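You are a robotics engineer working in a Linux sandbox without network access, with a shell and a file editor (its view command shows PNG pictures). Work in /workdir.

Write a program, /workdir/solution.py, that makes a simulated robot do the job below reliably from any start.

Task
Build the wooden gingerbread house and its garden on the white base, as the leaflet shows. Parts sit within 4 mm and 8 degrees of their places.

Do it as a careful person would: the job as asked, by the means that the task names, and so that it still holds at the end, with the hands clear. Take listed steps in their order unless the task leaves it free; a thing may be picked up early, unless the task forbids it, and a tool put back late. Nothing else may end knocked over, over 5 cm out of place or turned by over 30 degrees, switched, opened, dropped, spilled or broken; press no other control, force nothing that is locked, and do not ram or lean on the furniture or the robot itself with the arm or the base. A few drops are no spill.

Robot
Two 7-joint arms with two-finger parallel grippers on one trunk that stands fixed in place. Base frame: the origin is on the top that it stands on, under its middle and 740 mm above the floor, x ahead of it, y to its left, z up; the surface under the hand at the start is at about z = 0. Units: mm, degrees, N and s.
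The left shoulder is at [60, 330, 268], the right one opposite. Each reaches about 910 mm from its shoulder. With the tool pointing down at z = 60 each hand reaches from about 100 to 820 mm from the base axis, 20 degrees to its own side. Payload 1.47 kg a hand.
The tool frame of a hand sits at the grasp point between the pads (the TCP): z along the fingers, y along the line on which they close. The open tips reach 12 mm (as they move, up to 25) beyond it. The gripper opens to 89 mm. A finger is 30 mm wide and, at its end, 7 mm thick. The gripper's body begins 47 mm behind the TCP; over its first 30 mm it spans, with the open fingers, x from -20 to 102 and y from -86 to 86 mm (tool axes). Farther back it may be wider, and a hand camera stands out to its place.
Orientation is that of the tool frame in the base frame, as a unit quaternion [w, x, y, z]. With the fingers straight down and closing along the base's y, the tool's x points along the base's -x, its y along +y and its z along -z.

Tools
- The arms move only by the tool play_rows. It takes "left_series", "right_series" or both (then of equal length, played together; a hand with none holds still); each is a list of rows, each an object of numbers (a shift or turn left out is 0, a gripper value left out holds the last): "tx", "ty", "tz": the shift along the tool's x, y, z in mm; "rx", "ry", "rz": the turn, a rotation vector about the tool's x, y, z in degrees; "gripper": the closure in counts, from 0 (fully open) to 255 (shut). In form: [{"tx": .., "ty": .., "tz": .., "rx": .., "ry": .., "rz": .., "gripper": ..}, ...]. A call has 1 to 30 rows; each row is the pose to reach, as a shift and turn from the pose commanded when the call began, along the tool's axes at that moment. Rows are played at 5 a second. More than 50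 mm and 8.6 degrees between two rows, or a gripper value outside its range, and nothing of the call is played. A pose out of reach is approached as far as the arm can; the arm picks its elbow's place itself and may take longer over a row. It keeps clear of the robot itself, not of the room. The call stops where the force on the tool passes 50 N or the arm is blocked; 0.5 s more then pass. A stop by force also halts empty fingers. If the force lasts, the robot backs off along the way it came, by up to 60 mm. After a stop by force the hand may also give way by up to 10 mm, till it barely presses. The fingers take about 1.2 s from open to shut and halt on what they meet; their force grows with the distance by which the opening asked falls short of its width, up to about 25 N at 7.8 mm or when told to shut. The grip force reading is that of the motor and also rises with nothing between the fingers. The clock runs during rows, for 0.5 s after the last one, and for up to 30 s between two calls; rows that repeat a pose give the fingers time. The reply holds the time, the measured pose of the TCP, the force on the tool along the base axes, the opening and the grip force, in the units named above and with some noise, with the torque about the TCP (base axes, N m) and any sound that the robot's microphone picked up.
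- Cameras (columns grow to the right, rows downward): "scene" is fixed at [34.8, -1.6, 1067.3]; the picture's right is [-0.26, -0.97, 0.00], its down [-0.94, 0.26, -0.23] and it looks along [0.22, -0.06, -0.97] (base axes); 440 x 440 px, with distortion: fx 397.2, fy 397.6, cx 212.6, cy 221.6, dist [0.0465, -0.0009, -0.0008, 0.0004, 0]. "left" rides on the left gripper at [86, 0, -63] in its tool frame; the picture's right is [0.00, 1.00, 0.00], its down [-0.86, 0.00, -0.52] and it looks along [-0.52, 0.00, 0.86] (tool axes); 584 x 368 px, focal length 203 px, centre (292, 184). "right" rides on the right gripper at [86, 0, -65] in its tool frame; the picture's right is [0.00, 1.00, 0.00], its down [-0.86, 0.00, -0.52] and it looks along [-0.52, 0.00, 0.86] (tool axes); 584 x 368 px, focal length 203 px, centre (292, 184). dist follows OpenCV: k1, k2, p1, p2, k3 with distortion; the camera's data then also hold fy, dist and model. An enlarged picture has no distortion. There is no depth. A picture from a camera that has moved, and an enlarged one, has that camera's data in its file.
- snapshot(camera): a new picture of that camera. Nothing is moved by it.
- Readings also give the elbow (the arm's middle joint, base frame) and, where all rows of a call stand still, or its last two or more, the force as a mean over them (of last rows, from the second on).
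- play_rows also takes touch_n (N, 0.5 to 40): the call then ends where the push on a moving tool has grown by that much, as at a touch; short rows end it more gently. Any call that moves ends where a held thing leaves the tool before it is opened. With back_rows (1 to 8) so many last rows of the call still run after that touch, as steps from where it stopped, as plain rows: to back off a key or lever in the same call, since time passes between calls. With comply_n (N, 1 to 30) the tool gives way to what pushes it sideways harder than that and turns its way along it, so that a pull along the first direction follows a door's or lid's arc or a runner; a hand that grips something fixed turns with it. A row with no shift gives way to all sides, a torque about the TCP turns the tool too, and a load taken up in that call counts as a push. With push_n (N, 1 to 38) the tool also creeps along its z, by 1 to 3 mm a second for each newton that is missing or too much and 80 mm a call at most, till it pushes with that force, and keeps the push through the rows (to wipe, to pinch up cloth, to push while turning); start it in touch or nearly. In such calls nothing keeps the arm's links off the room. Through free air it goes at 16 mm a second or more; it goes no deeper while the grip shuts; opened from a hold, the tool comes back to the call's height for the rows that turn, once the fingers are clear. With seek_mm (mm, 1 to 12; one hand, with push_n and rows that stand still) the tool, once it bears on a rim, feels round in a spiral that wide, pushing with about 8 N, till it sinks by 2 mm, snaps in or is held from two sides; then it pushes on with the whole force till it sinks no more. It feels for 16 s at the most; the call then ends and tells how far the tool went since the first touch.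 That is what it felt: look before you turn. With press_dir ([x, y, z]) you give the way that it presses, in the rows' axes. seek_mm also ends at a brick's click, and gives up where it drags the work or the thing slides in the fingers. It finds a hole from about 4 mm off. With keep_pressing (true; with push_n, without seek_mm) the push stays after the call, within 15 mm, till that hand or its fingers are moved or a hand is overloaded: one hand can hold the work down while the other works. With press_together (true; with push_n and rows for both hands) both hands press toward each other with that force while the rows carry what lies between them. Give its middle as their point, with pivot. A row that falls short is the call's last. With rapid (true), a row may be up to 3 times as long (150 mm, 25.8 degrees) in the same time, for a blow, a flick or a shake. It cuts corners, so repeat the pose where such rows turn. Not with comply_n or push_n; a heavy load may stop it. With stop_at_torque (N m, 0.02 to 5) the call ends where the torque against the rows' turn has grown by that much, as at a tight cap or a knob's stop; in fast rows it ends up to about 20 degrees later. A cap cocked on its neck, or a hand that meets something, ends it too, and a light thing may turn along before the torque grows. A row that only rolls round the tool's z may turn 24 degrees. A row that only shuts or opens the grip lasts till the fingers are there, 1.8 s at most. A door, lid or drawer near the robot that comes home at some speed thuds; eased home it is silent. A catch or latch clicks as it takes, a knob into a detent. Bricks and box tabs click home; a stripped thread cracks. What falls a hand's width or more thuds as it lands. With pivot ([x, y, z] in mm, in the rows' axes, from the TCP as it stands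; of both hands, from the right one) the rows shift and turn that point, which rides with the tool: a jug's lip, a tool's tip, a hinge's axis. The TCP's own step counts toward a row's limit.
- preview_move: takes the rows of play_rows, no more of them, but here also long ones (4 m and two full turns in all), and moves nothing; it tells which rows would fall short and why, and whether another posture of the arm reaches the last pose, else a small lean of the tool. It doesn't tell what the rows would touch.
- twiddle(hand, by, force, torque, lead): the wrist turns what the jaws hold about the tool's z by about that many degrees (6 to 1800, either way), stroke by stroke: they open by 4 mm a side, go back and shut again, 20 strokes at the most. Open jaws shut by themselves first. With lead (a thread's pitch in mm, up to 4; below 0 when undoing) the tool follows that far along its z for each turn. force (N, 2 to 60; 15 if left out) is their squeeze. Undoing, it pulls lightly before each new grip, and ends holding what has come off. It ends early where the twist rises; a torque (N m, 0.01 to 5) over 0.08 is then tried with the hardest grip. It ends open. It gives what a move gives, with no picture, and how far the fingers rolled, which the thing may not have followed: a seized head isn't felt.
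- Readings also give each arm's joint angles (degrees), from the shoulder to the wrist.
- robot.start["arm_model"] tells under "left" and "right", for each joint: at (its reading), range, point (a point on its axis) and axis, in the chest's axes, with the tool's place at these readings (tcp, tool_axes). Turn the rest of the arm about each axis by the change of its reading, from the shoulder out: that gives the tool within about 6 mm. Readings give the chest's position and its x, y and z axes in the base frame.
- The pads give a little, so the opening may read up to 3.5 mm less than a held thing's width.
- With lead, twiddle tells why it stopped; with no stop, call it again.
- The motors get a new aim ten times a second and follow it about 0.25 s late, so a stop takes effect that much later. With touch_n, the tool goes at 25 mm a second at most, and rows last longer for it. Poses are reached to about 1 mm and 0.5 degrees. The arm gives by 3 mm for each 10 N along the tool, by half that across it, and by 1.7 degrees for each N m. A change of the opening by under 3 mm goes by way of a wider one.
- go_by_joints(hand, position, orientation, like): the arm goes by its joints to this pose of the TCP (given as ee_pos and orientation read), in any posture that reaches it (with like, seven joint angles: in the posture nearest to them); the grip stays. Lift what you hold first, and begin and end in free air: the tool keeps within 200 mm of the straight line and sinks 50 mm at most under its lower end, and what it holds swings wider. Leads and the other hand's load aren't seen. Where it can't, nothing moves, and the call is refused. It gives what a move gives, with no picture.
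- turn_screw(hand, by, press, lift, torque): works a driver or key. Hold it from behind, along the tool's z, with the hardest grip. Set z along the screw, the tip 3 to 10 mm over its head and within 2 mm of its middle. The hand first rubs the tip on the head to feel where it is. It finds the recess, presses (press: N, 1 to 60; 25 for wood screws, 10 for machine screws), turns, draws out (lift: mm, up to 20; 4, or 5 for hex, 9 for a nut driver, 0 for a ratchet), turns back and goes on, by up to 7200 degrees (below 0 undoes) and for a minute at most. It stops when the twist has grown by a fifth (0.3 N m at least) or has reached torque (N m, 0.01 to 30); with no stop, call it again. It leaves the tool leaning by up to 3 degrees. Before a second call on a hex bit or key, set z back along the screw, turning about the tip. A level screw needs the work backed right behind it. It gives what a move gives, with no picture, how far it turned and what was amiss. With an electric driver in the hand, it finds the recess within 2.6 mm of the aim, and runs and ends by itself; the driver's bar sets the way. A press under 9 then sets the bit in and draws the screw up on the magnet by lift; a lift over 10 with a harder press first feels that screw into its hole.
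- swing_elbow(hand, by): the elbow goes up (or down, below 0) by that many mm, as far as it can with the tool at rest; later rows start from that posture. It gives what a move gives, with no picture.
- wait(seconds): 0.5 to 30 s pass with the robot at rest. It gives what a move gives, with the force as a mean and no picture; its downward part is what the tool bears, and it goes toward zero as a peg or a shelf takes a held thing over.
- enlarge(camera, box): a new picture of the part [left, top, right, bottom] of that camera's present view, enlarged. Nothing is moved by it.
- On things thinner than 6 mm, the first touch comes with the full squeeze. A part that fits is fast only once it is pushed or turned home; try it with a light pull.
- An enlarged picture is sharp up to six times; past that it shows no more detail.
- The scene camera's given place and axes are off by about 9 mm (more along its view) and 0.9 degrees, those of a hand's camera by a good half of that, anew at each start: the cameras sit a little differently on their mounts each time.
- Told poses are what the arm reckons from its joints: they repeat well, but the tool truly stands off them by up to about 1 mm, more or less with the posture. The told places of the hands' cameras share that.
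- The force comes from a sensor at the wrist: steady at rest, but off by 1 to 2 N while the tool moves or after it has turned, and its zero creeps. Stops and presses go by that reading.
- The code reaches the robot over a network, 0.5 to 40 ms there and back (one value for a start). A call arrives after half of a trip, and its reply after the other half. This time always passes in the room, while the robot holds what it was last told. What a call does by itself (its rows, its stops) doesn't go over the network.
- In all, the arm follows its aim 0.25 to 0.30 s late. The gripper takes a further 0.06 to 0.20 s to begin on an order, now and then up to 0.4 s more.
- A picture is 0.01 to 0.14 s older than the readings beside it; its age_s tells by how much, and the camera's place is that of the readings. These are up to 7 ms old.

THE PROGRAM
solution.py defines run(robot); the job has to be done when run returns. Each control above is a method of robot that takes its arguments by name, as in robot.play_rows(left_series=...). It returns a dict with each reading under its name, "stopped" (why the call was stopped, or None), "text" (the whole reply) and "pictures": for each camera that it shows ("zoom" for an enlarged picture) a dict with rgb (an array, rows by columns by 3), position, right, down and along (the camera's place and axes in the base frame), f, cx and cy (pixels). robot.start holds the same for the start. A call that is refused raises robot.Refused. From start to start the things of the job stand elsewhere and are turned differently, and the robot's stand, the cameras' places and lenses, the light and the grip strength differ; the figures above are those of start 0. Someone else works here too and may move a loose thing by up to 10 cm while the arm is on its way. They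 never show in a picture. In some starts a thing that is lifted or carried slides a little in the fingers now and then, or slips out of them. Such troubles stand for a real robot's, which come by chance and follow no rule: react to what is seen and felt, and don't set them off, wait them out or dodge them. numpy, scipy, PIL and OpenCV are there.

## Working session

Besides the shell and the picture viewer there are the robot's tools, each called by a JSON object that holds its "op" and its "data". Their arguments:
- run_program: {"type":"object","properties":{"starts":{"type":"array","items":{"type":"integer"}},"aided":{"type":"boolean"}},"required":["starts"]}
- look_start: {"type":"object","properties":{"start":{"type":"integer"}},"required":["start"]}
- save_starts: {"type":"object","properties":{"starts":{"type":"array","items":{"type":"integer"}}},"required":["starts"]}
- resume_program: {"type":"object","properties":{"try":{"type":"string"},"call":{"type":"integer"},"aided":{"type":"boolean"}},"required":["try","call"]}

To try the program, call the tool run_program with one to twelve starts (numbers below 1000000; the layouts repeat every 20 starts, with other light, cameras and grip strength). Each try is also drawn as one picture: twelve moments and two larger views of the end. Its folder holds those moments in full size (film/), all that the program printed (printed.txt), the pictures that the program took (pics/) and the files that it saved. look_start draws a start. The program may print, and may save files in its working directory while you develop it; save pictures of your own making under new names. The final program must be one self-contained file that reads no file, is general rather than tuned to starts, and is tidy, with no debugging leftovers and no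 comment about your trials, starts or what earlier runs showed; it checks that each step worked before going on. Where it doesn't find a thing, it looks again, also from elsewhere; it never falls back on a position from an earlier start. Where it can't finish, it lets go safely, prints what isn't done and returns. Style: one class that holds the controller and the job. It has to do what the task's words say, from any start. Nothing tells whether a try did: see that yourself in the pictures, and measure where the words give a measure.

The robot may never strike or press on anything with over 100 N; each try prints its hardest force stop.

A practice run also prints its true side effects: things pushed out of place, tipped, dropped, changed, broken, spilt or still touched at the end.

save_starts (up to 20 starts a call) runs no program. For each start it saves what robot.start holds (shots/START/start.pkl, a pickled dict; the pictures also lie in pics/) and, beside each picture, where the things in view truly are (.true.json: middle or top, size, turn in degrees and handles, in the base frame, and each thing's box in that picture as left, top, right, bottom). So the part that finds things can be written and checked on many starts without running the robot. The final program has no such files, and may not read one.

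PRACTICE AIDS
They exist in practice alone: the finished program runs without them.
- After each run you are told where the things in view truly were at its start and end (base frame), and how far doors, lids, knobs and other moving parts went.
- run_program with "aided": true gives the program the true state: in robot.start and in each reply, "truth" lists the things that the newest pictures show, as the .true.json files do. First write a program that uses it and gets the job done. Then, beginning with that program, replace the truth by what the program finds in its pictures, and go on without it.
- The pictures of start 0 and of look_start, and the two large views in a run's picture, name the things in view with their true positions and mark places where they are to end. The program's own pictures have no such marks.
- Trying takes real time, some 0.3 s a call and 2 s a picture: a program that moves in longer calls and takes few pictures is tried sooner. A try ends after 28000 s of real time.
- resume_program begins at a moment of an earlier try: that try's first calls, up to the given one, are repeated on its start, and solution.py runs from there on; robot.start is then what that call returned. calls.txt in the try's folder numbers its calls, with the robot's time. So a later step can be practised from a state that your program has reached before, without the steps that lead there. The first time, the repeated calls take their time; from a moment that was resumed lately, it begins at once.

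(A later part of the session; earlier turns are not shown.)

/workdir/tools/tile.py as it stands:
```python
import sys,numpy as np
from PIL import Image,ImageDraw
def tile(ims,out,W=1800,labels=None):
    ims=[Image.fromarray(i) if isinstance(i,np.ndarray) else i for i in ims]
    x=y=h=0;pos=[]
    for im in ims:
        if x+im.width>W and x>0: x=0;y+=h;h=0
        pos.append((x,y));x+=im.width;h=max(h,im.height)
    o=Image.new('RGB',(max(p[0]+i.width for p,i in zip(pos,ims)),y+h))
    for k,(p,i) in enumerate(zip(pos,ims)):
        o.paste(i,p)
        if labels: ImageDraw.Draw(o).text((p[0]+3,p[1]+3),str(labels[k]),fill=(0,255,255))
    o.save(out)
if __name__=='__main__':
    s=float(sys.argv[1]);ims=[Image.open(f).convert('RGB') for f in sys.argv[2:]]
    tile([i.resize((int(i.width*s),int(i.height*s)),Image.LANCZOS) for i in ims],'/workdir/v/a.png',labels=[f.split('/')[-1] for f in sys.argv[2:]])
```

```bash
cd /workdir && cat src/60_find* ; cat tools/hooks.py; cat tools/dev.py; cat tools/t_plan.py; cat /tmp/p1.py
```

```text
    # ------------------------------------------------------------ finding things

    def scenery(self, *without):
        return [moved(SHAPES[thing.kind], thing.pose) for thing in self.known(*without)]

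    def discover(self, kind, views):
        """Fits for the unknown things of this kind that rest in a usual way in the views, the best first."""
        shape, others = LOOKS[kind], self.scenery()
        floors = () if kind in FURNITURE else ("rack", "tray") if kind == "ridge" else ("rack", "tray", "base")
        solid_things = [thing for thing in self.known() if thing.kind not in floors]
        taken = [carry(thing.pose, CLOUDS[thing.kind]) for thing in solid_things]
        yaws = (-120, -60) if kind == "leaflet" else (0, 360)
        seeds = [(score, pose @ rest, view) for view in views if view.whole for rest in RESTS[kind]
                 for score, pose in search(view, moved(shape, rest), taken, yaws, self.right_limit - 50)]
        fits = []
        for _, pose, view in sorted(seeds, key=lambda seed: -seed[0])[:4 if kind in FURNITURE else 30]:
            about = shift(*carry(pose, shape["edge"].mean(0)))
            if kind in FURNITURE:
                rough = fit_shape(shape, pose, [view], others, (14, 14, 2, .3, .3, 5), about, 120)
                fits += [fit_shape(shape, each, [view], others, (6, 6, 4, .4, .4, 3), about) for each in (pose, rough.pose)]
            else:
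                ray = unit(view.pose[:3, 3] - about[:3, 3])
                about = about @ spin(np.degrees(np.cross((0, 0, 1), ray)))
                fits.append(fit_shape(shape, shift(*4 * ray) @ pose, views, others, (3, 3, 12, 8, 8, 8), about))
        found = []
        for fit in sorted((as_finding(fit, kind) for fit in fits), key=score_of, reverse=True):
            if all(overlap(fit, each) < .3 for each in found + solid_things):
                found.append(fit)
        return found

    def fit_anyhow(self, kind, views, middle, reach, guesses=()):
        """The best fit for an unknown part that lies in any way within reach of a point, or about as guessed."""
        parts, others = [thing for thing in self.known() if thing.kind not in FURNITURE], self.scenery()

        def polished(pose):
            for spread, starts in (((4, 4, 6, 6, 6, 6), 60), ((2, 2, 2, 3, 3, 3), 24)):
                fit = fit_shape(SHAPES[kind], pose, views, others, spread, shift(*carry(pose, MIDDLES[kind])), starts)
                pose = fit.pose
            fit = as_finding(fit, kind)
            fit.score *= all(overlap(fit, thing) < .5 for thing in self.known() if thing.kind in (kind, "base", *PLATES))
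            fit.score *= np.interp(carry(pose, HULLS[kind])[:, 2].min(), (-28, -3), (0, 1))  # nothing lies within the table
            return fit

        showing = [view for view in views if view.whole or in_sight(view, middle + CORNERS * reach, []).mean() > .4]
        poses = [*guesses, *tumble(kind, showing, [carry(part.pose, HULLS[part.kind]) for part in parts], middle, reach)]
        fits = sorted(map(polished, poses), key=score_of)[-3:]
        fits += [polished(levelled(fit.pose, PINCHES[kind][0].pose[:3, 3])) for fit in fits]
        SHOW("anyhow", views, kind, max(fits, key=score_of))  #dev
        return max(fits, key=score_of)

    def add(self, kind, pose):
        self.things.append(SimpleNamespace(kind=kind, pose=pose, last_place=None, in_hand=None, as_gripped=None, goal=None,
                                           tried=[], least_score=SURE))
        return self.things[-1]

    def look_down(self, hand, x, y, z, yaw=None):
        """Brings the hand over a place, with its camera ahead or turned by `yaw` from outward. Returns whether it got there."""
        outward = np.degrees(np.arctan2(y - SHOULDER[1] * MIRROR[hand][1], x - SHOULDER[0]))
        pose, tree = shift(x, y, z) @ turn("z", 0 if yaw is None else outward + yaw) @ DOWN, self.obstacles()
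        cost, posture = self.choose_posture(hand, [pose], tree)
        if cost > 200 or not self.is_clear(hand, posture, tree):
            return False
        self.travel(hand, posture)
        return True

    def overview(self, x, y, height=360, hands=None):
        """Views of the table from as nearly over a place as a hand gets: a whole picture and its middle in four enlarged ones."""
        for share, hand in itertools.product((0, .2, .4, .6), hands or handiest(x, y)):
            if self.look_down(hand, x + share * (360 - x), y * (1 - share / 2), height):
                return [self.picture(hand)] + [self.picture(hand, box=[left, top, left + 260, top + 164])
                                               for left in (32, 292) for top in (0, 150)]
        return []

    def close_view(self, hand, thing, margin=1.2):
        self.rest()
        return self.picture(hand, carry(thing.pose, MIDDLES[thing.kind] + (HULLS[thing.kind] - MIDDLES[thing.kind]) * margin))

    def look_round(self, thing, *others):
        """Close views of a thing with some room round it, and of others, from two sides above it."""
        (x, y, z), points = middle_of(thing), self.obstacles().data
        height = points[length(points[:, :2] - (x, y)) < 120, 2].max(initial=z + 50) + 70
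        room = (carry(thing.pose, HULLS[thing.kind])[:, None] + 18 * CORNERS).reshape(-1, 3)
        for share, hand in itertools.product((0, .3, .6), handiest(x, y)):
            views = []
            for yaw in (-50, 50, 130, -130):
                if self.look_down(hand, x + share * (360 - x), y * (1 - share / 2), height + 100 * share, yaw):
                    views += [self.close_view(hand, each, 1.1) for each in others] + [self.picture(hand, room)]
                if len(views) > len(others) + 1:
                    return views
        return []

    def calibrate(self, hand):
        """Finds how the camera sits on the hand, from views of the base, which lies flat on the table."""
        sightings, middle = [], self.base.pose[:3, 3]
        places = [middle + share * ((380, -200, 0) * MIRROR[hand] - middle) for share in (0, .2, .4)]
        for yaw in (-135, -45, 45, 135):
            if not any(self.look_down(hand, *place[:2], 240, yaw) for place in places):
                continue
            view = self.close_view(hand, self.base, 1.1)
            fit = fit_shape(SHAPES["base"], self.base.pose, [view], [], (9, 9, 6, .6, .6, 1.5), self.base.pose)
            fit = fit_shape(SHAPES["base"], fit.pose, [view], [], (2, 2, 3, .6, .6, .5), fit.pose)
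            SHOW("cal", [view], "base", fit)  #dev
            if fit.score > .5:
                weight = np.linalg.inv(np.linalg.cholesky(fit.doubt + np.diag([.1, .1, .1, .04, .04, .04]) ** 2))
                sightings.append((view.pose, inverse(view.pose) @ fit.pose, weight))

        def base_pose(guess):
            return flat(self.base.pose) @ nudge(guess[6:])

        def misses(guess):
            return np.concatenate([weight @ steps(inverse(base_pose(guess)) @ told @ nudge(guess[:6]) @ seen)
                                   for told, seen, weight in sightings]
                                  + [guess / (4, 4, 6, .4, .4, .4, 99, 99, .7, .15, .15, 99)])

        solution = least_squares(misses, np.zeros(12))
        LOG("cal", hand, len(sightings), solution.x, abs(solution.fun).max())  #dev
        if len(sightings) < 2 or abs(solution.fun).max() > 6:
            raise RuntimeError("the views of the base don't agree")
        self.mount[hand], self.base.pose = self.mount[hand] @ nudge(solution.x[:6]), base_pose(solution.x)

    def find_furniture(self, kind, views):
        """Finds one of the large things in these views, or else in new ones. A doubtful fit is the last choice."""
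        fits = []
        for index, views in enumerate(itertools.chain([views], (self.overview(x, y) for x, y, _ in LOOKOUTS))):
            fits = sorted(fits + self.discover(kind, views), key=score_of, reverse=True)
            LOG(kind, [round(fit.score, 2) for fit in fits])  #dev
            if fits and fits[0].score > max(.5 - .05 * index, .25):
                return self.add(kind, flat(fits[0].pose))
        raise RuntimeError(f"the {kind} can't be found")

    def survey(self):
        """Finds what stands on the table, and calibrates both cameras on the way."""
        self.things, views = [], {}
        for hand, sides in (("right", (-110, -400)), ("left", (40, 330))):
            self.grip(hand, 89)
            views[hand] = [view for y in sides for view in self.overview(400, y, hands=[hand])]
            self.balance[hand][:] = white_balance(views[hand][0].image)
        middle = views["right"][:5] + views["left"][:5]
        self.base = self.find_furniture("base", middle)
        self.front_limit = np.clip(self.find_furniture("leaflet", middle).pose[0, 3] + 222, 700, 755)
        for hand in HANDS:
            self.calibrate(hand)
            for view in views[hand]:
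                view.pose = view.tool @ self.mount[hand]
        KEEP("survey", views["right"] + views["left"])  #dev
        rack = self.find_furniture("rack", views["left"])
        self.left_limit, self.right_limit = max(self.left_limit, rack.pose[1, 3] + 250), rack.pose[1, 3] - 850
        for kind, pose in RACK:
            self.add(kind, rack.pose @ pose)
        self.find_tray(views["right"])
        loose = views["right"] + views["left"][:5]
        for kind in ("roof panel", "ridge", "candy post", "chimney"):
            fits = [fit for fit in self.discover(kind, loose) if fit.score > .15]
            LOG(kind, [round(fit.score, 2) for fit in fits[:4]])  #dev
            for fit in (fits + [None] * 2)[:sum(each == kind for each, _ in STEPS)]:
                if fit and len(RESTS[kind]) > 1:  # a small part may lie otherwise than it first seemed
                    fit = max(fit, self.fit_anyhow(kind, loose, middle_of(fit), (20, 20, 25)), key=score_of)
                part = self.add(kind, fit and fit.pose)
                if fit and fit.score < SURE:
                    self.lose(part)
        self.surveyed, self.base.last_place = True, middle_of(self.base)
        for part in self.things:
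            if part.pose is None:
                self.find(part)

    def find_tray(self, views):
        """Finds the board that the roof's parts came on. It only matters as an obstacle."""
        seeds = palest_boards(views[0], [carry(thing.pose, CLOUDS[thing.kind]) for thing in self.known()])
        fits = [fit_shape(SHAPES["tray"], pose, views, self.scenery(), (8, 8, 1, .2, .2, 2), pose) for pose in seeds]
        fit = max(fits, key=score_of)
        LOG("tray", fit.score)  #dev
        if fit.score > .2:
            self.add("tray", flat(fit.pose))

    def find_base(self):
        """Finds the base again, with all that is built on it."""
        built = [(thing, inverse(self.base.pose) @ thing.pose) for thing in self.built()]
        shape, others = joined(*[moved(SHAPES[thing.kind], pose) for thing, pose in built]), self.scenery(*self.built())
        for x, y, _ in [self.base.pose[:3, 3] + (40, 0, 0), *LOOKOUTS[:3]]:
            views = self.overview(max(x, 240), y)
            seeds = [shift(*aside) @ self.base.pose for aside in itertools.product(range(-100, 101, 25), repeat=2)]
            seeds += [pose for view in views[:1] for _, pose in search(view, LOOKS["base"], [], (0, 360), self.right_limit)]
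            for spread, count in (((10, 10, 1, .2, .2, 6), 1), ((4, 4, 2, .3, .3, 2), 5)):
                fits = sorted((fit_shape(shape, flat(pose), views[:count], others, spread, pose) for pose in seeds), key=score_of)
                seeds = [fit.pose for fit in fits[-5:]]
            LOG("NOTE base", fits[-1].score)  #dev
            if fits[-1].score > .45:
                for thing, pose in built:
                    thing.pose = flat(fits[-1].pose) @ pose
                self.base_lost = False
                return
        raise RuntimeError("the base can't be found")

    def traces_of(self, part):
        """Fits that may be a lost part: first from round the place where it was last seen, then from all over the table."""
        last = LOOKOUTS[0] if part.last_place is None else part.last_place
        for x, y, z in [last, *sorted(LOOKOUTS, key=lambda place: length(place - last))]:
            views, top = self.overview(max(x + 20, 240), y, 310), max(z, 80)
            if views:
                yield self.fit_anyhow(part.kind, views, np.array([x, y, top / 2]), (150, 150, top / 2))
                yield from self.discover(part.kind, views)[:1]

    def find(self, part):
        """Looks for a lost part, and makes sure of it from close by. A doubtful fit is taken only if no better one turns up."""
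        fits = []
        for index, trace in enumerate(self.traces_of(part)):
            fresh = trace.score > .3 and all(length(middle_of(trace) - middle_of(fit)) > 15 for fit in fits)
            views = fresh and self.look_round(trace)
            if views:
                guesses = [shift(rise / 2, 0, rise) @ trace.pose for rise in (-10, 0, 10)]
                fits.append(self.fit_anyhow(part.kind, views, middle_of(trace), (25, 25, 40), guesses))
                LOG("NOTE find", part.kind, trace.score, fits[-1].score, 0.0, middle_of(fits[-1]), fits[-1].pose[2, :3])  #dev
            best = max(fits, key=score_of, default=None)
            if best and best.score > max(.65 - .025 * index, .42):
                part.pose, part.least_score = best.pose, min(SURE, .7 * best.score)
                if part.tried and length(middle_of(part) - part.last_place) > 8:
                    part.tried = []
                return
        raise RuntimeError(f"a {part.kind} can't be found")



# ======== dev hooks
import pickle,os,time,traceback
np.set_printoptions(suppress=True,precision=2,linewidth=200)
DEV=SimpleNamespace(calls=0,n=0,time=0,t0=time.time())
def _f(x): return '%.2f'%x if isinstance(x,(float,np.floating)) else '['+' '.join('%.2f'%v for v in x.ravel())+']' if isinstance(x,np.ndarray) else str(x)
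def LOG(*a):
    with open('log.txt','a') as f: f.write('%d %.0fs '%(DEV.calls,DEV.time)+' '.join(map(_f,a))+'\n')
def STATE(b,h): return 'F%s M%s w%.1f'%(b.reading[h+'_force'],b.reading[h+'_moment'],b.reading[h+'_width'])
def _pack(v):
    if not hasattr(v,'file'):
        DEV.v=getattr(DEV,'v',0)+1; v.file='v%04d.pkl'%DEV.v; pickle.dump(dict(vars(v),image=v.raw,raw=None),open(v.file,'wb'))
    return v.file
def KEEP(name,views,/,**k): pickle.dump(([_pack(v) for v in views],k),open(name+'.pkl','wb'))
def SHOW(tag,views,shape,fit,others=(),prior=None,about=None):
    DEV.n+=1; name=shape if isinstance(shape,str) else 'site'; sh=SHAPES[shape] if isinstance(shape,str) else shape
    LOG('#%d'%DEV.n,tag,name,'%.2f(%.2f %.2f) n%d'%(fit.score,fit.outline,fit.skin,fit.points),'' if prior is None else steps(inverse(about)@fit.pose@inverse(prior)@about))
    b=DEV.b
    KEEP('f%03d'%DEV.n,views,tag=tag,name=name,shape=None if isinstance(shape,str) else sh,pose=fit.pose,prior=prior,about=about,doubt=fit.doubt,tool=dict(b.tool),
         things=[(t.kind,t.pose) for t in b.known()])
def SAVE(b,tag):
    LOG('save',tag); pickle.dump(dict({k:v for k,v in vars(b).items() if k not in('robot','view_of')},reading={k:v for k,v in b.reading.items() if k!='pictures'}),open('state%d.pkl'%DEV.calls,'wb'))
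class Spy:
    def __init__(s,r): s._r=r; s.start=r.start; s.Refused=r.Refused
    def __getattr__(s,n):
        def call(**k):
            try: r=getattr(s._r,n)(**k)
            except s.Refused as e: LOG('REFUSAL',n,str(e)[:400]); raise
            DEV.calls+=1; DEV.time=r.get('time',DEV.time); DEV.stop=r.get('stopped')
            if r.get('stopped') and ('touch_n' not in k or 'touch' not in r['stopped']): LOG('STOP',n,r['stopped'][:200])
            snd=[l for l in r['text'].split('\n') if 'sound' in l.lower() or 'thud' in l]
            if snd: LOG('SOUND',snd,[x for x in r if x not in s.start])
            if r.get('truth'): DEV.truth=r['truth']
            return r
        return call
def run(robot):
    spy=Spy(robot)
    if RESUME:
        spy.start=dict(pickle.load(open(os.path.dirname(RESUME)+'/start.pkl','rb')))
    pickle.dump(spy.start,open('start.pkl','wb'))
    b=DEV.b=GingerbreadBuilder(spy); vo=b.view_of
    def view_of(h,p):
        v=vo(h,p); v.raw=np.asarray(p['rgb'],np.uint8); return v
    b.view_of=view_of
    if RESUME:
        vars(b).update(pickle.load(open(RESUME,'rb'))); DEV.calls=int(RESUME.split('state')[-1][:-4]); b.at_rest=False; b.rest()
    try: globals().get('experiment',GingerbreadBuilder.build)(b)
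    except Exception: print(traceback.format_exc()[-200:]); LOG('CRASH',traceback.format_exc())
    LOG('end, real %.0f s'%(time.time()-DEV.t0))
import sys,glob,pickle,json,time
sys.path.insert(0,'/workdir/tools')
for f in sorted(glob.glob('/workdir/src/[0-8]*.py')): exec(compile(open(f).read(),f,'exec')) if not f.split('/')[-1].startswith(('5','6','7','8')) else None
_c=''.join(open(f).read() for f in sorted(glob.glob('/workdir/src/[5-8]*.py')))
open('/tmp/_cls.py','w').write(_c); exec(compile(_c,'/tmp/_cls.py','exec'))
from tile import tile
from PIL import Image
np.set_printoptions(suppress=True,precision=2,linewidth=170)
def load(f): return pickle.load(open(f,'rb'))
KIND={'snow base':'base','toy door':'door','cookie figure':'figure','icing ridge':'ridge','wall board':'rack','roof board':'tray','gingerbread house leaflet':'leaflet'}
def kind_of(t): return KIND.get(t['name'],t['name'])
def true_pose(t):
    return shift(*t['centre'])@turn('z',t['yaw'])@shift(*-MIDDLES[kind_of(t)])
def mkview(d):
    v=SimpleNamespace(**d); v.raw=d['image']; v.whole=d['focal']<210; v.image=cv2.GaussianBlur(np.asarray(d['image'],np.float32),(0,0),.7); return v
def survey(s):
    views,truth=load(f'/workdir/data/s{s}.pkl'); return [mkview(d) for d in views],[t for t in truth if kind_of(t) in SHAPES]
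def overlay(v,placed,others=(),k=2,crop=True,pad=25,size=None,cols=((0,255,255),(255,0,255),(0,255,0))):
    es=[edges_in(v,p,list(others),np.eye(4)) for p in placed]
    allp=np.vstack([e.places for e in es]+[np.zeros((0,2))])
    if crop and len(allp):
        lo=np.maximum(allp.min(0)-pad,0).astype(int); hi=np.minimum(allp.max(0)+pad,v.size).astype(int)
    else: lo=np.array([0,0]); hi=v.size
    if size: k=size/max(hi-lo)
    raw=v.raw if hasattr(v,'raw') else np.clip(v.image,0,255).astype(np.uint8)
    im=cv2.resize(np.ascontiguousarray(raw[lo[1]:hi[1],lo[0]:hi[0]]),None,fx=k,fy=k,interpolation=cv2.INTER_CUBIC)
    for i,e in enumerate(es):
        for p in e.places:
            q=((p-lo+.5)*k-.5)
            cv2.circle(im,tuple((q*16).round().astype(int).tolist()),10,cols[i%len(cols)],-1,cv2.LINE_AA,4)
    return im
def balance_from(v,pose):
    sh=moved(SHAPES['base'],pose); pts=sh['skin'][(sh['paint']==WHITE)&(sh['outward'][:,2]>.9)]
    c=pixels_at(v.image,project(v,pts[in_sight(v,pts,[])])[0]); return np.median(c[:,1:2]/c,0)
def balanced(s):
    views,truth=survey(s); P=true_pose([t for t in truth if kind_of(t)=='base'][0])
    b={v.hand:balance_from(v,P) for v in views if v.tag[-3:]=='110' and v.focal<250}
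    for v in views: v.balance=b[v.hand]
    return views,truth
def blank():
    b=GingerbreadBuilder.__new__(GingerbreadBuilder); b.things=[]; b.held=dict.fromkeys(HANDS); return b
def rough_cal(views,truth):
    from scipy.optimize import least_squares
    for h in HANDS:
        obs=[]
        for v in views:
            if v.hand!=h: continue
            for t in truth:
                k=kind_of(t)
                if k in('base','roof panel','side wall') and t['tilt']==0:
                    P=true_pose(t); r=fit_shape(SHAPES[k],P,[v],[],[6,6,4,.5,.5,1],P)
                    if r.score>.5 and r.points>200:
                        pts=some(SHAPES[k]['edge'],20); obs.append((v,carry(P,pts),project(v,carry(r.pose,pts))[0]))
        f=lambda x: np.concatenate([(project(SimpleNamespace(pose=v.told@nudge(x),focal=v.focal,centre=v.centre),a)[0]-b).ravel() for v,a,b in obs]+[x/[2,2,2,.2,.2,.2]])
        x=least_squares(f,np.zeros(6),loss='soft_l1').x
        for v in views:
            if v.hand==h: v.pose=v.told@nudge(x)
def LOG(*a): pass
SHOW=KEEP=SAVE=STATE=LOG
def kept(run,vs): return [mkview(load(f'/workdir/runs/{run}/{d}') if isinstance(d,str) else d) for d in vs]
def record(run,n):
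    vs,k=load(f'/workdir/runs/{run}/f{n:03d}.pkl'); k=SimpleNamespace(**k); k.views=kept(run,vs)
    k.shape=SHAPES[k.name] if k.shape is None else k.shape
    k.others=[moved(SHAPES[q],P) for q,P in k.things if not ((q==k.name or k.name=='site' and q=='base') and length((P-k.pose)[:3,3])<15)]
    return k
def world(s,upto=0):
    b=GingerbreadBuilder(SimpleNamespace(start=load(f'/workdir/shots/{s}/start.pkl')))
    truth=[t for t in load(f'/workdir/data/truth{s}.pkl') if kind_of(t) in SHAPES]; found=load(f'/workdir/data/found{s}.pkl')
    for t in truth:
        k=kind_of(t); P=true_pose(t)
        if t['tilt']>1 or k=='leaflet': P=min([f for f in found if f.kind==k],key=lambda f:length(carry(f.pose,MIDDLES[k])-t['centre'])).pose
        th=b.add(k,flat(P) if k in FURNITURE else P)
        if k=='base': b.base=th
    if not any(t.kind=='rack' for t in b.things): b.add('rack',flat([f for f in found if f.kind=='rack'][0].pose))
    b.left_limit=max(495,[t for t in b.things if t.kind=='rack'][0].pose[1,3]+250)
    b.right_limit=[t for t in b.things if t.kind=='rack'][0].pose[1,3]-850
    for k,G in STEPS[:upto]:
        t=[t for t in b.things if t.kind==k and t.goal is None][0]; t.pose=b.base.pose@G; t.goal=G
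    return b
def resumed(run,n):
    b=GingerbreadBuilder(SimpleNamespace(start=load(f'/workdir/runs/{run}/start.pkl'))); vars(b).update(load(f'/workdir/runs/{run}/state{n}.pkl')); return b
def puppet(b,verbose=False):
    """moves without a robot"""
    def at(hand,q): b.reading[hand+'_joint angles']=q; b.tool[hand]=b.aim[hand]=arm_at(hand,q)[0][0]; b.held[hand] and setattr(b.held[hand],'pose',b.tool[hand]@b.held[hand].in_hand)
    def follow(hand,way):
        for q in way:
            if verbose:
                P,B=arm_at(hand,np.linspace(b.posture(hand),q,30)); o=OTHER[hand]
                print('  ',hand,q.round(),P[-1,:3,3].round(),'arm gap %.0f room %.0f'%(gap_between(B,RADII,arm_at(o,b.posture(o))[1],RADII).min(),b.room_gap(hand,B).min()),'zmin %.0f zmax %.0f'%(P[:,2,3].min(),P[:,2,3].max()))
            at(hand,q); b.trail[hand].append(q); b.legs=getattr(b,'legs',0)+1
        return []
    def move(hand,*P,**k):
        if verbose: print('   move',hand,P[-1][:3,3].round())
        b.escapes=getattr(b,'escapes',0)+1; q=postures_for(hand,P[-1],1); at(hand,q[length(q-b.posture(hand)).argmin()])
    b.follow=follow; b.at=at; b.move=move; return b
def rehearse(b,part,st,stat=None):
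    """runs a plan with the puppet"""
    def slide(hand,P):
        q=postures_for(hand,P,1); b.at(hand,q[length(q-b.posture(hand)).argmin()])
    for i,s in enumerate(st[:-1]):
        if i: b.go(OTHER[s.hand],*s.giver_poses)
        b.go(s.hand,*s.poses); slide(s.hand,s.poses[1]); b.held=dict.fromkeys(HANDS); b.held[s.hand]=part; part.in_hand=inverse(s.hold.pose)
        slide(OTHER[s.hand],s.giver_poses[1]) if i else slide(s.hand,s.poses[2])
    s=st[-1]; b.go(s.hand,*s.poses); slide(s.hand,s.poses[1]); b.held[s.hand]=None; slide(s.hand,s.poses[2])
def tell(p): return ''.join(s.hand[0].upper() for s in p.stations[:-1])+'%.0f/%.0f:%.0f'%(*[np.degrees(np.arccos(min(-s.poses[1][2,2],1))) for s in (p.stations[0],p.stations[-1])],p.cost)
def layout(s): return [t for t in load(f'/workdir/data/truth{s%20}.pkl') if kind_of(t) in SHAPES]
def surveys():
    return [f.split('/')[-2] for f in sorted(glob.glob('/workdir/runs/*/survey.pkl'))]
def survey_views(name):
    """right 10, left 10"""
    if name.isdigit():
        views,truth=survey(int(name)); bal={v.hand:white_balance(v.image) for v in views if v.tag[-3:]=='110' and v.whole}
        for v in views: v.balance=bal[v.hand]
        f=f'/workdir/data/cal{name}.pkl'; views=[v for v in views if v.tag!='base']
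        if not glob.glob(f): rough_cal(views,truth); pickle.dump([v.pose for v in views],open(f,'wb'))
        for v,P in zip(views,load(f)): v.pose=P
        return int(name),sorted(views,key=lambda v:v.hand=='left')
    return int(name.split('start')[1]),kept(name,load(f'/workdir/runs/{name}/survey.pkl')[0])
def drop(s,n):
    run=f'028_start{s}'; vs,k=load(f'/workdir/runs/{run}/drop{n}.pkl'); k=SimpleNamespace(**k); k.views=kept(run,vs)
    k.b=blank(); k.b.things=[t for t in k.things if not hasattr(t,'fake')]; k.name=f'{s}.{n}'; return k
DROPS=[(int(f.split('start')[1].split('/')[0]),int(f[-5])) for f in sorted(glob.glob('/workdir/runs/028_start*/drop?.pkl'))]
def stuck(run):
    d,i=load(f'/workdir/data/stuck_{run}.pkl'); b=GingerbreadBuilder(SimpleNamespace(start=load(f'/workdir/runs/{run}/start.pkl'))); r=b.robot; vars(b).update(d); b.robot=r
    return puppet(b),b.things[i],b.base.pose@b.steps_left()[0][1]
def fall(n):
    s,i,j,P=load(f'/workdir/data/fall{n}.pkl'); b=puppet(world(s,i)); part=b.things[j]; part.pose=P; part.last_place=middle_of(part)
    b.front_limit=705 if s in(7,13,15,16,17) else 755
    return b,part,b.base.pose@STEPS[i][1]
exec(open('/workdir/tools/dev.py').read())
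for s in map(int,sys.argv[1:]):
    b=puppet(world(s)); out=[]; t0=time.time()
    for k,G in STEPS:
        c=[t for t in b.things if t.kind==k and t.goal is None]
        if not c: out.append(k[:4]+'?'); t=b.add(k,None); t.pose=b.base.pose@G; t.goal=G; continue
        ok=[(p,t) for t in c for p in [b.plan(t,b.base.pose@G)] if p]
        if not ok: t=c[0]; out.append(k[:6].upper()+' NONE')
        else:
            p,t=min(ok,key=lambda p:p[0].cost)
            if p.cost>150: out.append(k[:4]+' '+tell(p))
            try: rehearse(b,t,p.stations)
            except RuntimeError as e: out.append('<%s %s %s>'%(k,tell(p),e)); b.held=dict.fromkeys(HANDS)
        t.pose=b.base.pose@G; t.goal=G
    print(s,' '.join(out),'legs %d esc %d %.0fs'%(b.legs,getattr(b,'escapes',0),time.time()-t0),flush=True)
exec(open('/workdir/tools/dev.py').read())
import re
b=world(11); b.right_limit=-900; tree=cKDTree(np.array([[0,0,-999.]]))
for q0,poses,r in load('runs/039_start11/prev.pkl'):
    m=re.search(r'\(row (\d+): ([^;]*); short by ([\d.]+)',r['text'])
    if not m: print('none'); continue
    i=int(m[1])-1; q=q0
    for P in poses[:max(i,1)]:
        Q=postures_for('right',P,.5); q=Q[length(Q-q).argmin()]
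    B=arm_at('right',q)[1]; C=carry(P,gripper_cloud(42)); rad=length(C[:,:2]-(60,-330)); 
    mine=[k for k,p in enumerate(poses) if (lambda Q:len(Q) and length(Q-q).min()<50)(b.rate_postures('right',p,tree)[0])]
    G=length(B[0,-12:,None]-B[0,:7])-RADII[-12:,None]-RADII[:7]
    print('r%3d'%(204-4*i),'mine r%3d'%(200-4*max(mine,default=0)),m[2][-12:],q.round().astype(int),'self %.0f'%G.min(),np.unravel_index(G.argmin(),G.shape)[0]+13,np.unravel_index(G.argmin(),G.shape)[1],'cloud r%.0f z%.0f'%(rad.min(),C[rad.argmin(),2]),'wrist %.0f'%G[:6].min())
```

```bash
cd /workdir && sed -n 1,70p src/80_job.py; python3 /tmp/p1.py
```

```text
    # ------------------------------------------------------------ measuring

    def refit(self, thing, views, spread, starts=24, pose=None, about=None):
        """Fits a thing anew in these views, from its known pose or a given one."""
        pose = thing.pose if pose is None else pose
        about = pose @ shift(*MIDDLES[thing.kind]) if about is None else about
        fit = fit_shape(SHAPES[thing.kind], pose, views, self.scenery(thing), spread, about, starts)
        SHOW("held" if any(thing is each for each in self.held.values()) else "look", views, thing.kind, fit, (), pose, about)  #dev
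        fit.kind = thing.kind
        return fit

    def put(self, part, pose):
        """Takes note of a part's pose, also within the hand that holds it."""
        part.pose = pose
        for hand in HANDS:
            if self.held[hand] is part:
                part.in_hand = inverse(self.tool[hand]) @ pose

    def measure_hold(self, hand, views=()):
        """Measures how the held part sits in the fingers. The more it seems to have moved, the better that has to fit."""
        part = self.held[hand]
        views, tool = [self.close_view(hand, part, 1.4), *views], self.tool[hand]
        falling = tool @ shift(z=12) @ turn("y", np.degrees(np.arctan2(-tool[2, 0], -tool[2, 2])))
        gripped = tool @ part.as_gripped
        fits = [self.refit(part, views, spread, starts, pose, falling) for pose, spread, starts in (
            (gripped, (.5, .5, .4, .4, .6, .4), 24), (gripped, (3, 1, 5, .5, 1, .5), 100), (gripped, (4, .7, 5, .5, 12, .5), 300),
            (shift(*3 * falling[:3, 2]) @ part.pose, (.7, .5, 6, .4, 1.5, .4), 100))]
        handicaps = [np.minimum(misfit(part.kind, fit.pose, gripped) * (.015, .035), (.06, .28)).sum() for fit in fits]
        best = fits[np.argmax(np.subtract([fit.score for fit in fits], handicaps))]
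        if best.score < .2 and best.points > 60:
            raise RuntimeError(f"the {part.kind} has shifted too far in the fingers")
        if best.score > .35:
            self.put(part, best.pose)
        LOG("hold", steps(part.in_hand @ inverse(part.as_gripped)))  #dev
        return views

    def built(self):
        return [self.base] + [thing for thing in self.things if thing.goal is not None]

    def find_site(self, anchors, views):
        """Measures where the base and what is built on it stand, by these of their things."""
        shape = joined(*[moved(SHAPES[thing.kind], inverse(self.base.pose) @ thing.pose) for thing in anchors])
        about = shift(*np.mean([thing.pose[:3, 3] for thing in anchors], 0) - self.base.pose[:3, 3]) @ self.base.pose
        fit = fit_shape(shape, self.base.pose, views, self.scenery(*anchors), (2.5, 2.5, 1.5, .3, .3, .8), about)
        SHOW("site", views, shape, fit, self.scenery(*anchors), self.base.pose, about)  #dev
        if fit.score < .4:
            self.base_lost = True
            raise RuntimeError("the base isn't where it was")
        change = fit.pose @ inverse(self.base.pose)
        for thing in self.built():
            thing.pose = change @ thing.pose

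    def check(self, part, views):
        """Makes sure that a part sits at its goal: in these views, or if they leave doubt, from two sides, or by a search."""
        for spread, starts in (((1, 1, 4, 2, 2, 2), 40), ((4, 4, 6, 6, 6, 6), 150)):
            views = views or self.look_round(part, self.base)
            self.find_site([thing for thing in self.built() if thing is not part], views)
            fit, views = self.refit(part, views, spread, starts), None
            LOG("placed", part.kind, steps(inverse(part.pose) @ fit.pose))  #dev
            if max(fit.score, fit.outline - .05) > SURE and (misfit(part.kind, fit.pose, part.pose) < (3, 5)).all():
                return
            LOG("NOTE doubt", part.kind, fit.score, misfit(part.kind, fit.pose, part.pose))  #dev
        pose, goal, part.pose, part.goal = part.pose, part.goal, fit.pose, None
        if fit.score < SURE:
            self.lose(part)
            self.find(part)
        if (misfit(part.kind, part.pose, pose) > TOLERANCE).any():
            raise RuntimeError(f"the {part.kind} doesn't sit right")
        part.pose, part.goal = pose, goal

r116 mine r 88 robot's body [  81  -42  -83  158  -34   86 -159] self 30 23 0 cloud r74 z186 wrist 137
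r112 mine r124 robot's body [ -4  -4 -68 168  16  56  46] self -9 23 0 cloud r65 z76 wrist 79
r152 mine r144 robot's body [-89 -20  -9 179  39  57  12] self 10 20 1 cloud r77 z79 wrist 11
r116 mine r124 robot's body [ 49 -31   7 179 -15  58 -26] self -2 24 0 cloud r69 z79 wrist 42
r120 mine r100 robot's body [  82  -16  -62  160   -9   74 -117] self 23 24 1 cloud r80 z75 wrist 127
r120 mine r116 robot's body [  83  -68  -91  160  -58  107 -150] self 6 23 0 cloud r81 z40 wrist 130
r120 mine r156 robot's body [ 34 -38   1 187  -8  45  60] self 5 16 3 cloud r75 z113 wrist 5
r 96 mine r100 robot's body [ -15    1   35  165    1   60 -166] self 1 24 0 cloud r55 z136 wrist 59
r124 mine r132 robot's body [ 117  -45  -63  173  -53   94 -147] self -4 22 2 cloud r52 z198 wrist 71
r132 mine r116 robot's body [-16 -37  -6 178  17  64 120] self 14 22 1 cloud r54 z127 wrist 33
r124 mine r144 he shoulder) [  -4  -46  -12  182   13   66 -166] self 4 22 2 cloud r61 z205 wrist 14
r124 mine r120 robot's body [  44  -58  -89  168  -54   75 -130] self 9 22 1 cloud r51 z120 wrist 99
r124 mine r120 robot's body [-20 -26   5 177 -15  57 -67] self 7 24 0 cloud r68 z95 wrist 56
r112 mine r 92 robot's body [ 85 -21 -62 162 -25  77  34] self 23 24 0 cloud r81 z55 wrist 119
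r112 mine r116 robot's body [  3 -14 -25 172  18  62  74] self 2 20 1 cloud r64 z105 wrist 57
r112 mine r148 robot's body [-19 -50  -1 186   1  59  35] self 5 23 0 cloud r75 z137 wrist 5
r120 mine r112 robot's body [  -8  -30   -5  173    7   66 -109] self 11 24 1 cloud r71 z129 wrist 63
r108 mine r116 robot's body [-20 -16   5 175  -4  51  61] self -3 23 0 cloud r70 z15 wrist 60
r116 mine r 88 robot's body [ -36  -11   41  161    6   73 -156] self 25 22 4 cloud r81 z72 wrist 64
r120 mine r100 robot's body [ -42   -8   76  169  -15   55 -118] self 4 13 5 cloud r57 z88 wrist 4
r116 mine r112 robot's body [  84   -4  -78  167  -25   59 -128] self 6 22 1 cloud r48 z113 wrist 102
r108 mine r120 robot's body [ 89 -54 -92 169 -66  96  60] self -6 24 0 cloud r73 z97 wrist 89
r116 mine r112 robot's body [ -44  -31   -5  174    7   66 -162] self 9 22 2 cloud r58 z171 wrist 59
r112 mine r156 robot's body [-64 -67  -2 187   7  72  34] self -4 14 3 cloud r63 z158 wrist -4
r148 mine r152 robot's body [ 94 -39 -58 181 -69  68   8] self 9 21 0 cloud r79 z39 wrist 33
r120 mine r160 robot's body [-64 -64  -4 187   7  69 108] self -1 14 3 cloud r69 z157 wrist -1
r128 mine r128 robot's body [-37 -20  -8 179  22  47  29] self 4 23 0 cloud r71 z57 wrist 23
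r108 mine r 88 robot's body [  9 -32   5 174  -4  67  30] self 24 23 1 cloud r82 z62 wrist 65
r 92 mine r 96 robot's body [  49    0  -83  166    0   59 -164] self -1 24 0 cloud r51 z135 wrist 102
r104 mine r100 robot's body [-143  -15   60  175   44   63  -80] self -11 14 4 cloud r63 z94 wrist -11
r112 mine r120 robot's body [  2 -21 -52 173 -25  55 131] self -6 23 0 cloud r69 z81 wrist 74
r116 mine r120 robot's body [ -9   2  12 162   9  60  62] self 1 23 0 cloud r79 z15 wrist 95
r116 mine r124 robot's body [ 44 -33 -88 178 -18  49   2] self -4 20 0 cloud r69 z93 wrist 50
r120 mine r116 robot's body [  0 -22   5 174  -7  58 136] self 8 23 0 cloud r81 z38 wrist 70
r180 mine r164 robot's body [  -5  -21    1  173  -41   63 -136] self 18 22 2 cloud r67 z125 wrist 73
r152 mine r168 he shoulder) [  3 -64 -83 183 -68  61   5] self 21 16 3 cloud r97 z97 wrist 21
r108 mine r148 robot's body [-25 -52   0 187   0  60 -18] self 2 14 3 cloud r70 z133 wrist 2
r108 mine r136 robot's body [-14 -60  -2 185   0  70 -20] self 12 14 3 cloud r69 z158 wrist 12
r128 mine r148 he shoulder) [ 29 -43   0 183  -3  54 152] self 13 22 1 cloud r59 z124 wrist 21
r120 mine r152 he shoulder) [-39 -36  -1 186  -5  45 142] self 5 23 0 cloud r75 z94 wrist 10
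r124 mine r136 robot's body [ 48 -45   9 182 -16  66 100] self 4 20 1 cloud r67 z119 wrist 29
r132 mine r148 he shoulder) [-17 -56 -72 185 -57  58  28] self 13 16 3 cloud r84 z99 wrist 13
r112 mine r152 robot's body [ 29 -40   0 188   4  47 -52] self -3 14 3 cloud r70 z114 wrist -3
r120 mine r116 robot's body [ 46  -6 -34 164 -18  66 -52] self 8 24 0 cloud r81 z108 wrist 113
r120 mine r108 robot's body [ 31  -9 -75 161  -3  66  64] self 14 23 0 cloud r81 z50 wrist 122
r112 mine r100 robot's body [-24 -24   6 175  -6  59  -2] self 14 24 0 cloud r80 z30 wrist 63
r120 mine r116 robot's body [ -25   -6  -18  165   14   64 -166] self 8 24 0 cloud r80 z41 wrist 94
r132 mine r168 robot's body [ 26 -39 -31 187 -17  42  56] self 8 16 3 cloud r78 z57 wrist 8
r120 mine r120 robot's body [  79  -52  -92  165  -34   72 -112] self 5 24 0 cloud r81 z46 wrist 112
r116 mine r116 robot's body [ 39   3 -19 161  -2  60 100] self 4 23 0 cloud r79 z22 wrist 115
r136 mine r160 he shoulder) [-10 -77 -53 186 -38  74 138] self 7 16 3 cloud r76 z152 wrist 7
r140 mine r156 he shoulder) [  23  -56  -74  184  -59   56 -112] self 15 16 3 cloud r84 z104 wrist 15
r112 mine r160 he shoulder) [ 28 -59  -4 189 -13  63  -6] self -6 16 3 cloud r67 z129 wrist -6
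r112 mine r156 he shoulder) [-29 -41  -1 188   5  47  10] self -7 14 3 cloud r72 z107 wrist -7
r124 mine r156 robot's body [-73 -42  -6 186  22  58  14] self -8 14 3 cloud r64 z65 wrist -8
r144 mine r160 robot's body [ 82 -50 -43 183 -60  74 -42] self 4 21 1 cloud r73 z121 wrist 19
r148 mine r144 robot's body [ -23  -20   -6  179   32   44 -128] self 14 14 3 cloud r82 z59 wrist 14
r140 mine r156 robot's body [136 -40 -81 177 -74  86  42] self -9 21 0 cloud r66 z75 wrist 50
r108 mine r108 robot's body [  -1  -42    9  180  -10   68 -104] self 6 21 1 cloud r67 z132 wrist 38
r108 mine r100 robot's body [ -7 -39  -8 178   9  68 -58] self 16 24 1 cloud r79 z169 wrist 35
r152 mine r160 robot's body [ 16 -34  -8 182 -37  55 -43] self 15 21 1 cloud r82 z75 wrist 30
r144 mine r144 robot's body [ 17 -30   7 179 -33  66 -49] self 5 21 1 cloud r72 z129 wrist 42
r 88 mine r 96 robot's body [-68 -13  70 172  -3  55  50] self -5 13 5 cloud r65 z-7 wrist -5
r120 mine r100 robot's body [-39 -16  62 160   9  73  51] self 23 23 1 cloud r80 z76 wrist 42
r120 mine r116 robot's body [ 29 -21  -1 172   1  59 -82] self 8 24 0 cloud r75 z108 wrist 72
r128 mine r140 robot's body [ 62 -24   7 182 -26  46 158] self 2 23 0 cloud r66 z50 wrist 30
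r112 mine r136 robot's body [ 14 -57   1 184   1  68 -28] self 15 14 3 cloud r75 z158 wrist 15
r120 mine r112 robot's body [-11 -16  18 168 -15  69 130] self 11 23 1 cloud r71 z124 wrist 73
```

```bash
cd /workdir && cut -c1-420 runs/038_start150/log.txt | head -30; cat runs/035_start149/printed.txt | head -30; cat tools/lg.sh tools/brief.sh
```

```text
147 367s save x
148 368s STOP play_rows stopped in row 2 (left hand): the arm was blocked (forearm on something outside); the commanded pose is now the measured one
148 368s save step
149 370s REFUSAL go_by_joints it found no way there; nothing moved
149 370s NOTE refused right [85.20 -26.00 -20.50 68.10 122.50 -78.30 -91.00] [78.70 -34.13 -15.23 104.99 73.44 -41.44 -32.00] [11.80 -15.10 -1.50 118.00 -0.50 77.00 -55.50]
150 374s REFUSAL go_by_joints it found no way there; nothing moved
150 374s NOTE refused right [85.20 -26.00 -20.50 68.10 122.50 -78.30 -91.00] [109.12 -44.29 -33.51 130.87 26.53 -29.63 -2.00] [-9.40 -35.00 -0.40 118.10 -1.40 25.00 -54.50]
150 374s REFUSAL go_by_joints it found no way there; nothing moved
150 374s NOTE refused right [85.20 -26.00 -20.50 68.10 122.50 -78.30 -91.00] [86.43 -42.25 -20.45 124.00 57.55 -50.15 -18.00] [-9.40 -35.00 -0.40 118.10 -1.40 25.00 -54.50]
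150 374s REFUSAL go_by_joints it found no way there; nothing moved
150 374s NOTE refused right [85.20 -26.00 -20.50 68.10 122.50 -78.30 -91.00] [91.27 -47.30 -25.71 136.92 47.72 -57.53 -10.00] [-9.40 -35.00 -0.40 118.10 -1.40 25.00 -54.50]
150 374s FAIL there is no free way for the right arm 
150 374s save fail
150 374s save step
150 374s REFUSAL go_by_joints it found no way there; nothing moved
150 374s NOTE refused right [85.20 -26.00 -20.50 68.10 122.50 -78.30 -91.00] [74.56 -36.68 -10.65 108.73 72.83 -42.86 -32.00] [-9.40 -35.00 -0.40 118.10 -1.40 25.00 -54.50]
150 374s REFUSAL go_by_joints it found no way there; nothing moved
150 374s NOTE refused right [85.20 -26.00 -20.50 68.10 122.50 -78.30 -91.00] [99.59 -42.84 -25.67 135.70 24.40 -33.42 0.00] [-9.40 -35.00 -0.40 118.10 -1.40 25.00 -54.50]
150 374s REFUSAL go_by_joints it found no way there; nothing moved
150 374s NOTE refused right [85.20 -26.00 -20.50 68.10 122.50 -78.30 -91.00] [81.00 -43.98 -15.29 127.46 58.28 -50.76 -18.00] [-9.40 -35.00 -0.40 118.10 -1.40 25.00 -54.50]
150 374s REFUSAL go_by_joints it found no way there; nothing moved
150 374s NOTE refused right [85.20 -26.00 -20.50 68.10 122.50 -78.30 -91.00] [83.14 -47.85 -19.34 140.73 48.67 -56.73 -8.00] [-9.40 -35.00 -0.40 118.10 -1.40 25.00 -54.50]
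150 374s FAIL there is no free way for the right arm 
150 374s save fail
150 374s save step
150 374s REFUSAL go_by_joints it found no way there; nothing moved
150 374s NOTE refused right [85.20 -26.00 -20.50 68.10 122.50 -78.30 -91.00] [89.45 -35.37 -22.34 102.98 70.57 -43.09 -32.00] [-9.40 -35.00 -0.40 118.10 -1.40 25.00 -54.50]
150 374s REFUSAL go_by_joints it found no way there; nothing moved
150 374s NOTE refused right [85.20 -26.00 -20.50 68.10 122.50 -78.30 -91.00] [93.81 -43.87 -26.06 122.10 55.22 -50.60 -18.00] [-9.40 -35.00 -0.40 118.10 -1.40 25.00 -54.50]
150 374s REFUSAL go_by_joints it found no way there; nothing moved
Trouble: the hand met something on its way to the chimney
Trouble: the hand met something on its way to the chimney
Trouble: the hand met something on its way to the chimney
Trouble: the hand met something on its way to the chimney
Trouble: the chimney is stuck
Trouble: there is no free way for the right arm
Trouble: there is no free way for the right arm
Trouble: there is no free way for the right arm
The hands couldn't be withdrawn: there is no free way for the right arm
Not done: chimney, tree base, tree top, candy post, candy post, figure
#!/bin/bash
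# lg.sh run from to : log lines between two call numbers, without the in-hand hypotheses
awk -v a=$2 -v b=$3 '$1>=a && $1<=b && $4!="held" && $3!="save"' /workdir/runs/$1/log.txt | cut -c1-${4:-150}
#!/bin/bash
# brief.sh run-prefix : one line per start
for d in /workdir/runs/$1*; do python3 - $d <<'P'
import sys,re
d=sys.argv[1]; out=[]; cur=None
for l in open(d+'/log.txt'):
    w=l.split()
    if '=====' in l:
        m=re.search(r'===== (.*) ((?:left|right|-)+) (\d+)',l); cur=[w[0]+':'+m[1][:4]+''.join(x[0].upper() for x in m[2].split('-'))+(m[3] if int(m[3])>200 else ''),0]; out.append(cur)
    elif ' lower ' in l and cur: cur[1]+=1
    elif 'NOTE find' in l:
        x=[float(a) for a in re.findall(r'-?\d+\.\d+',l)]; out.append(['f%.2f(%.0f,%.0f,%.0f|%.1f)'%(max(x[1:3]),*x[3:6],x[8]),None])
    elif re.search('STOP|SOUND|FAIL|Error|end,|NOTE',l) and 'raise' not in l:
        t=re.sub(r"FAIL |the |NOTE ",'',' '.join(w[2:])); out.append(['<'+w[0]+' '+t[:90 if 'Error' in l else 38]+'>',None])
res=[]
for a,n in out:
    a+=('' if n in(None,0,1) else 'x%d'%n)
    if not res or res[-1]!=a: res.append(a)
print(d.split('/')[-1],' '.join(res)[:1800])
P
done
```

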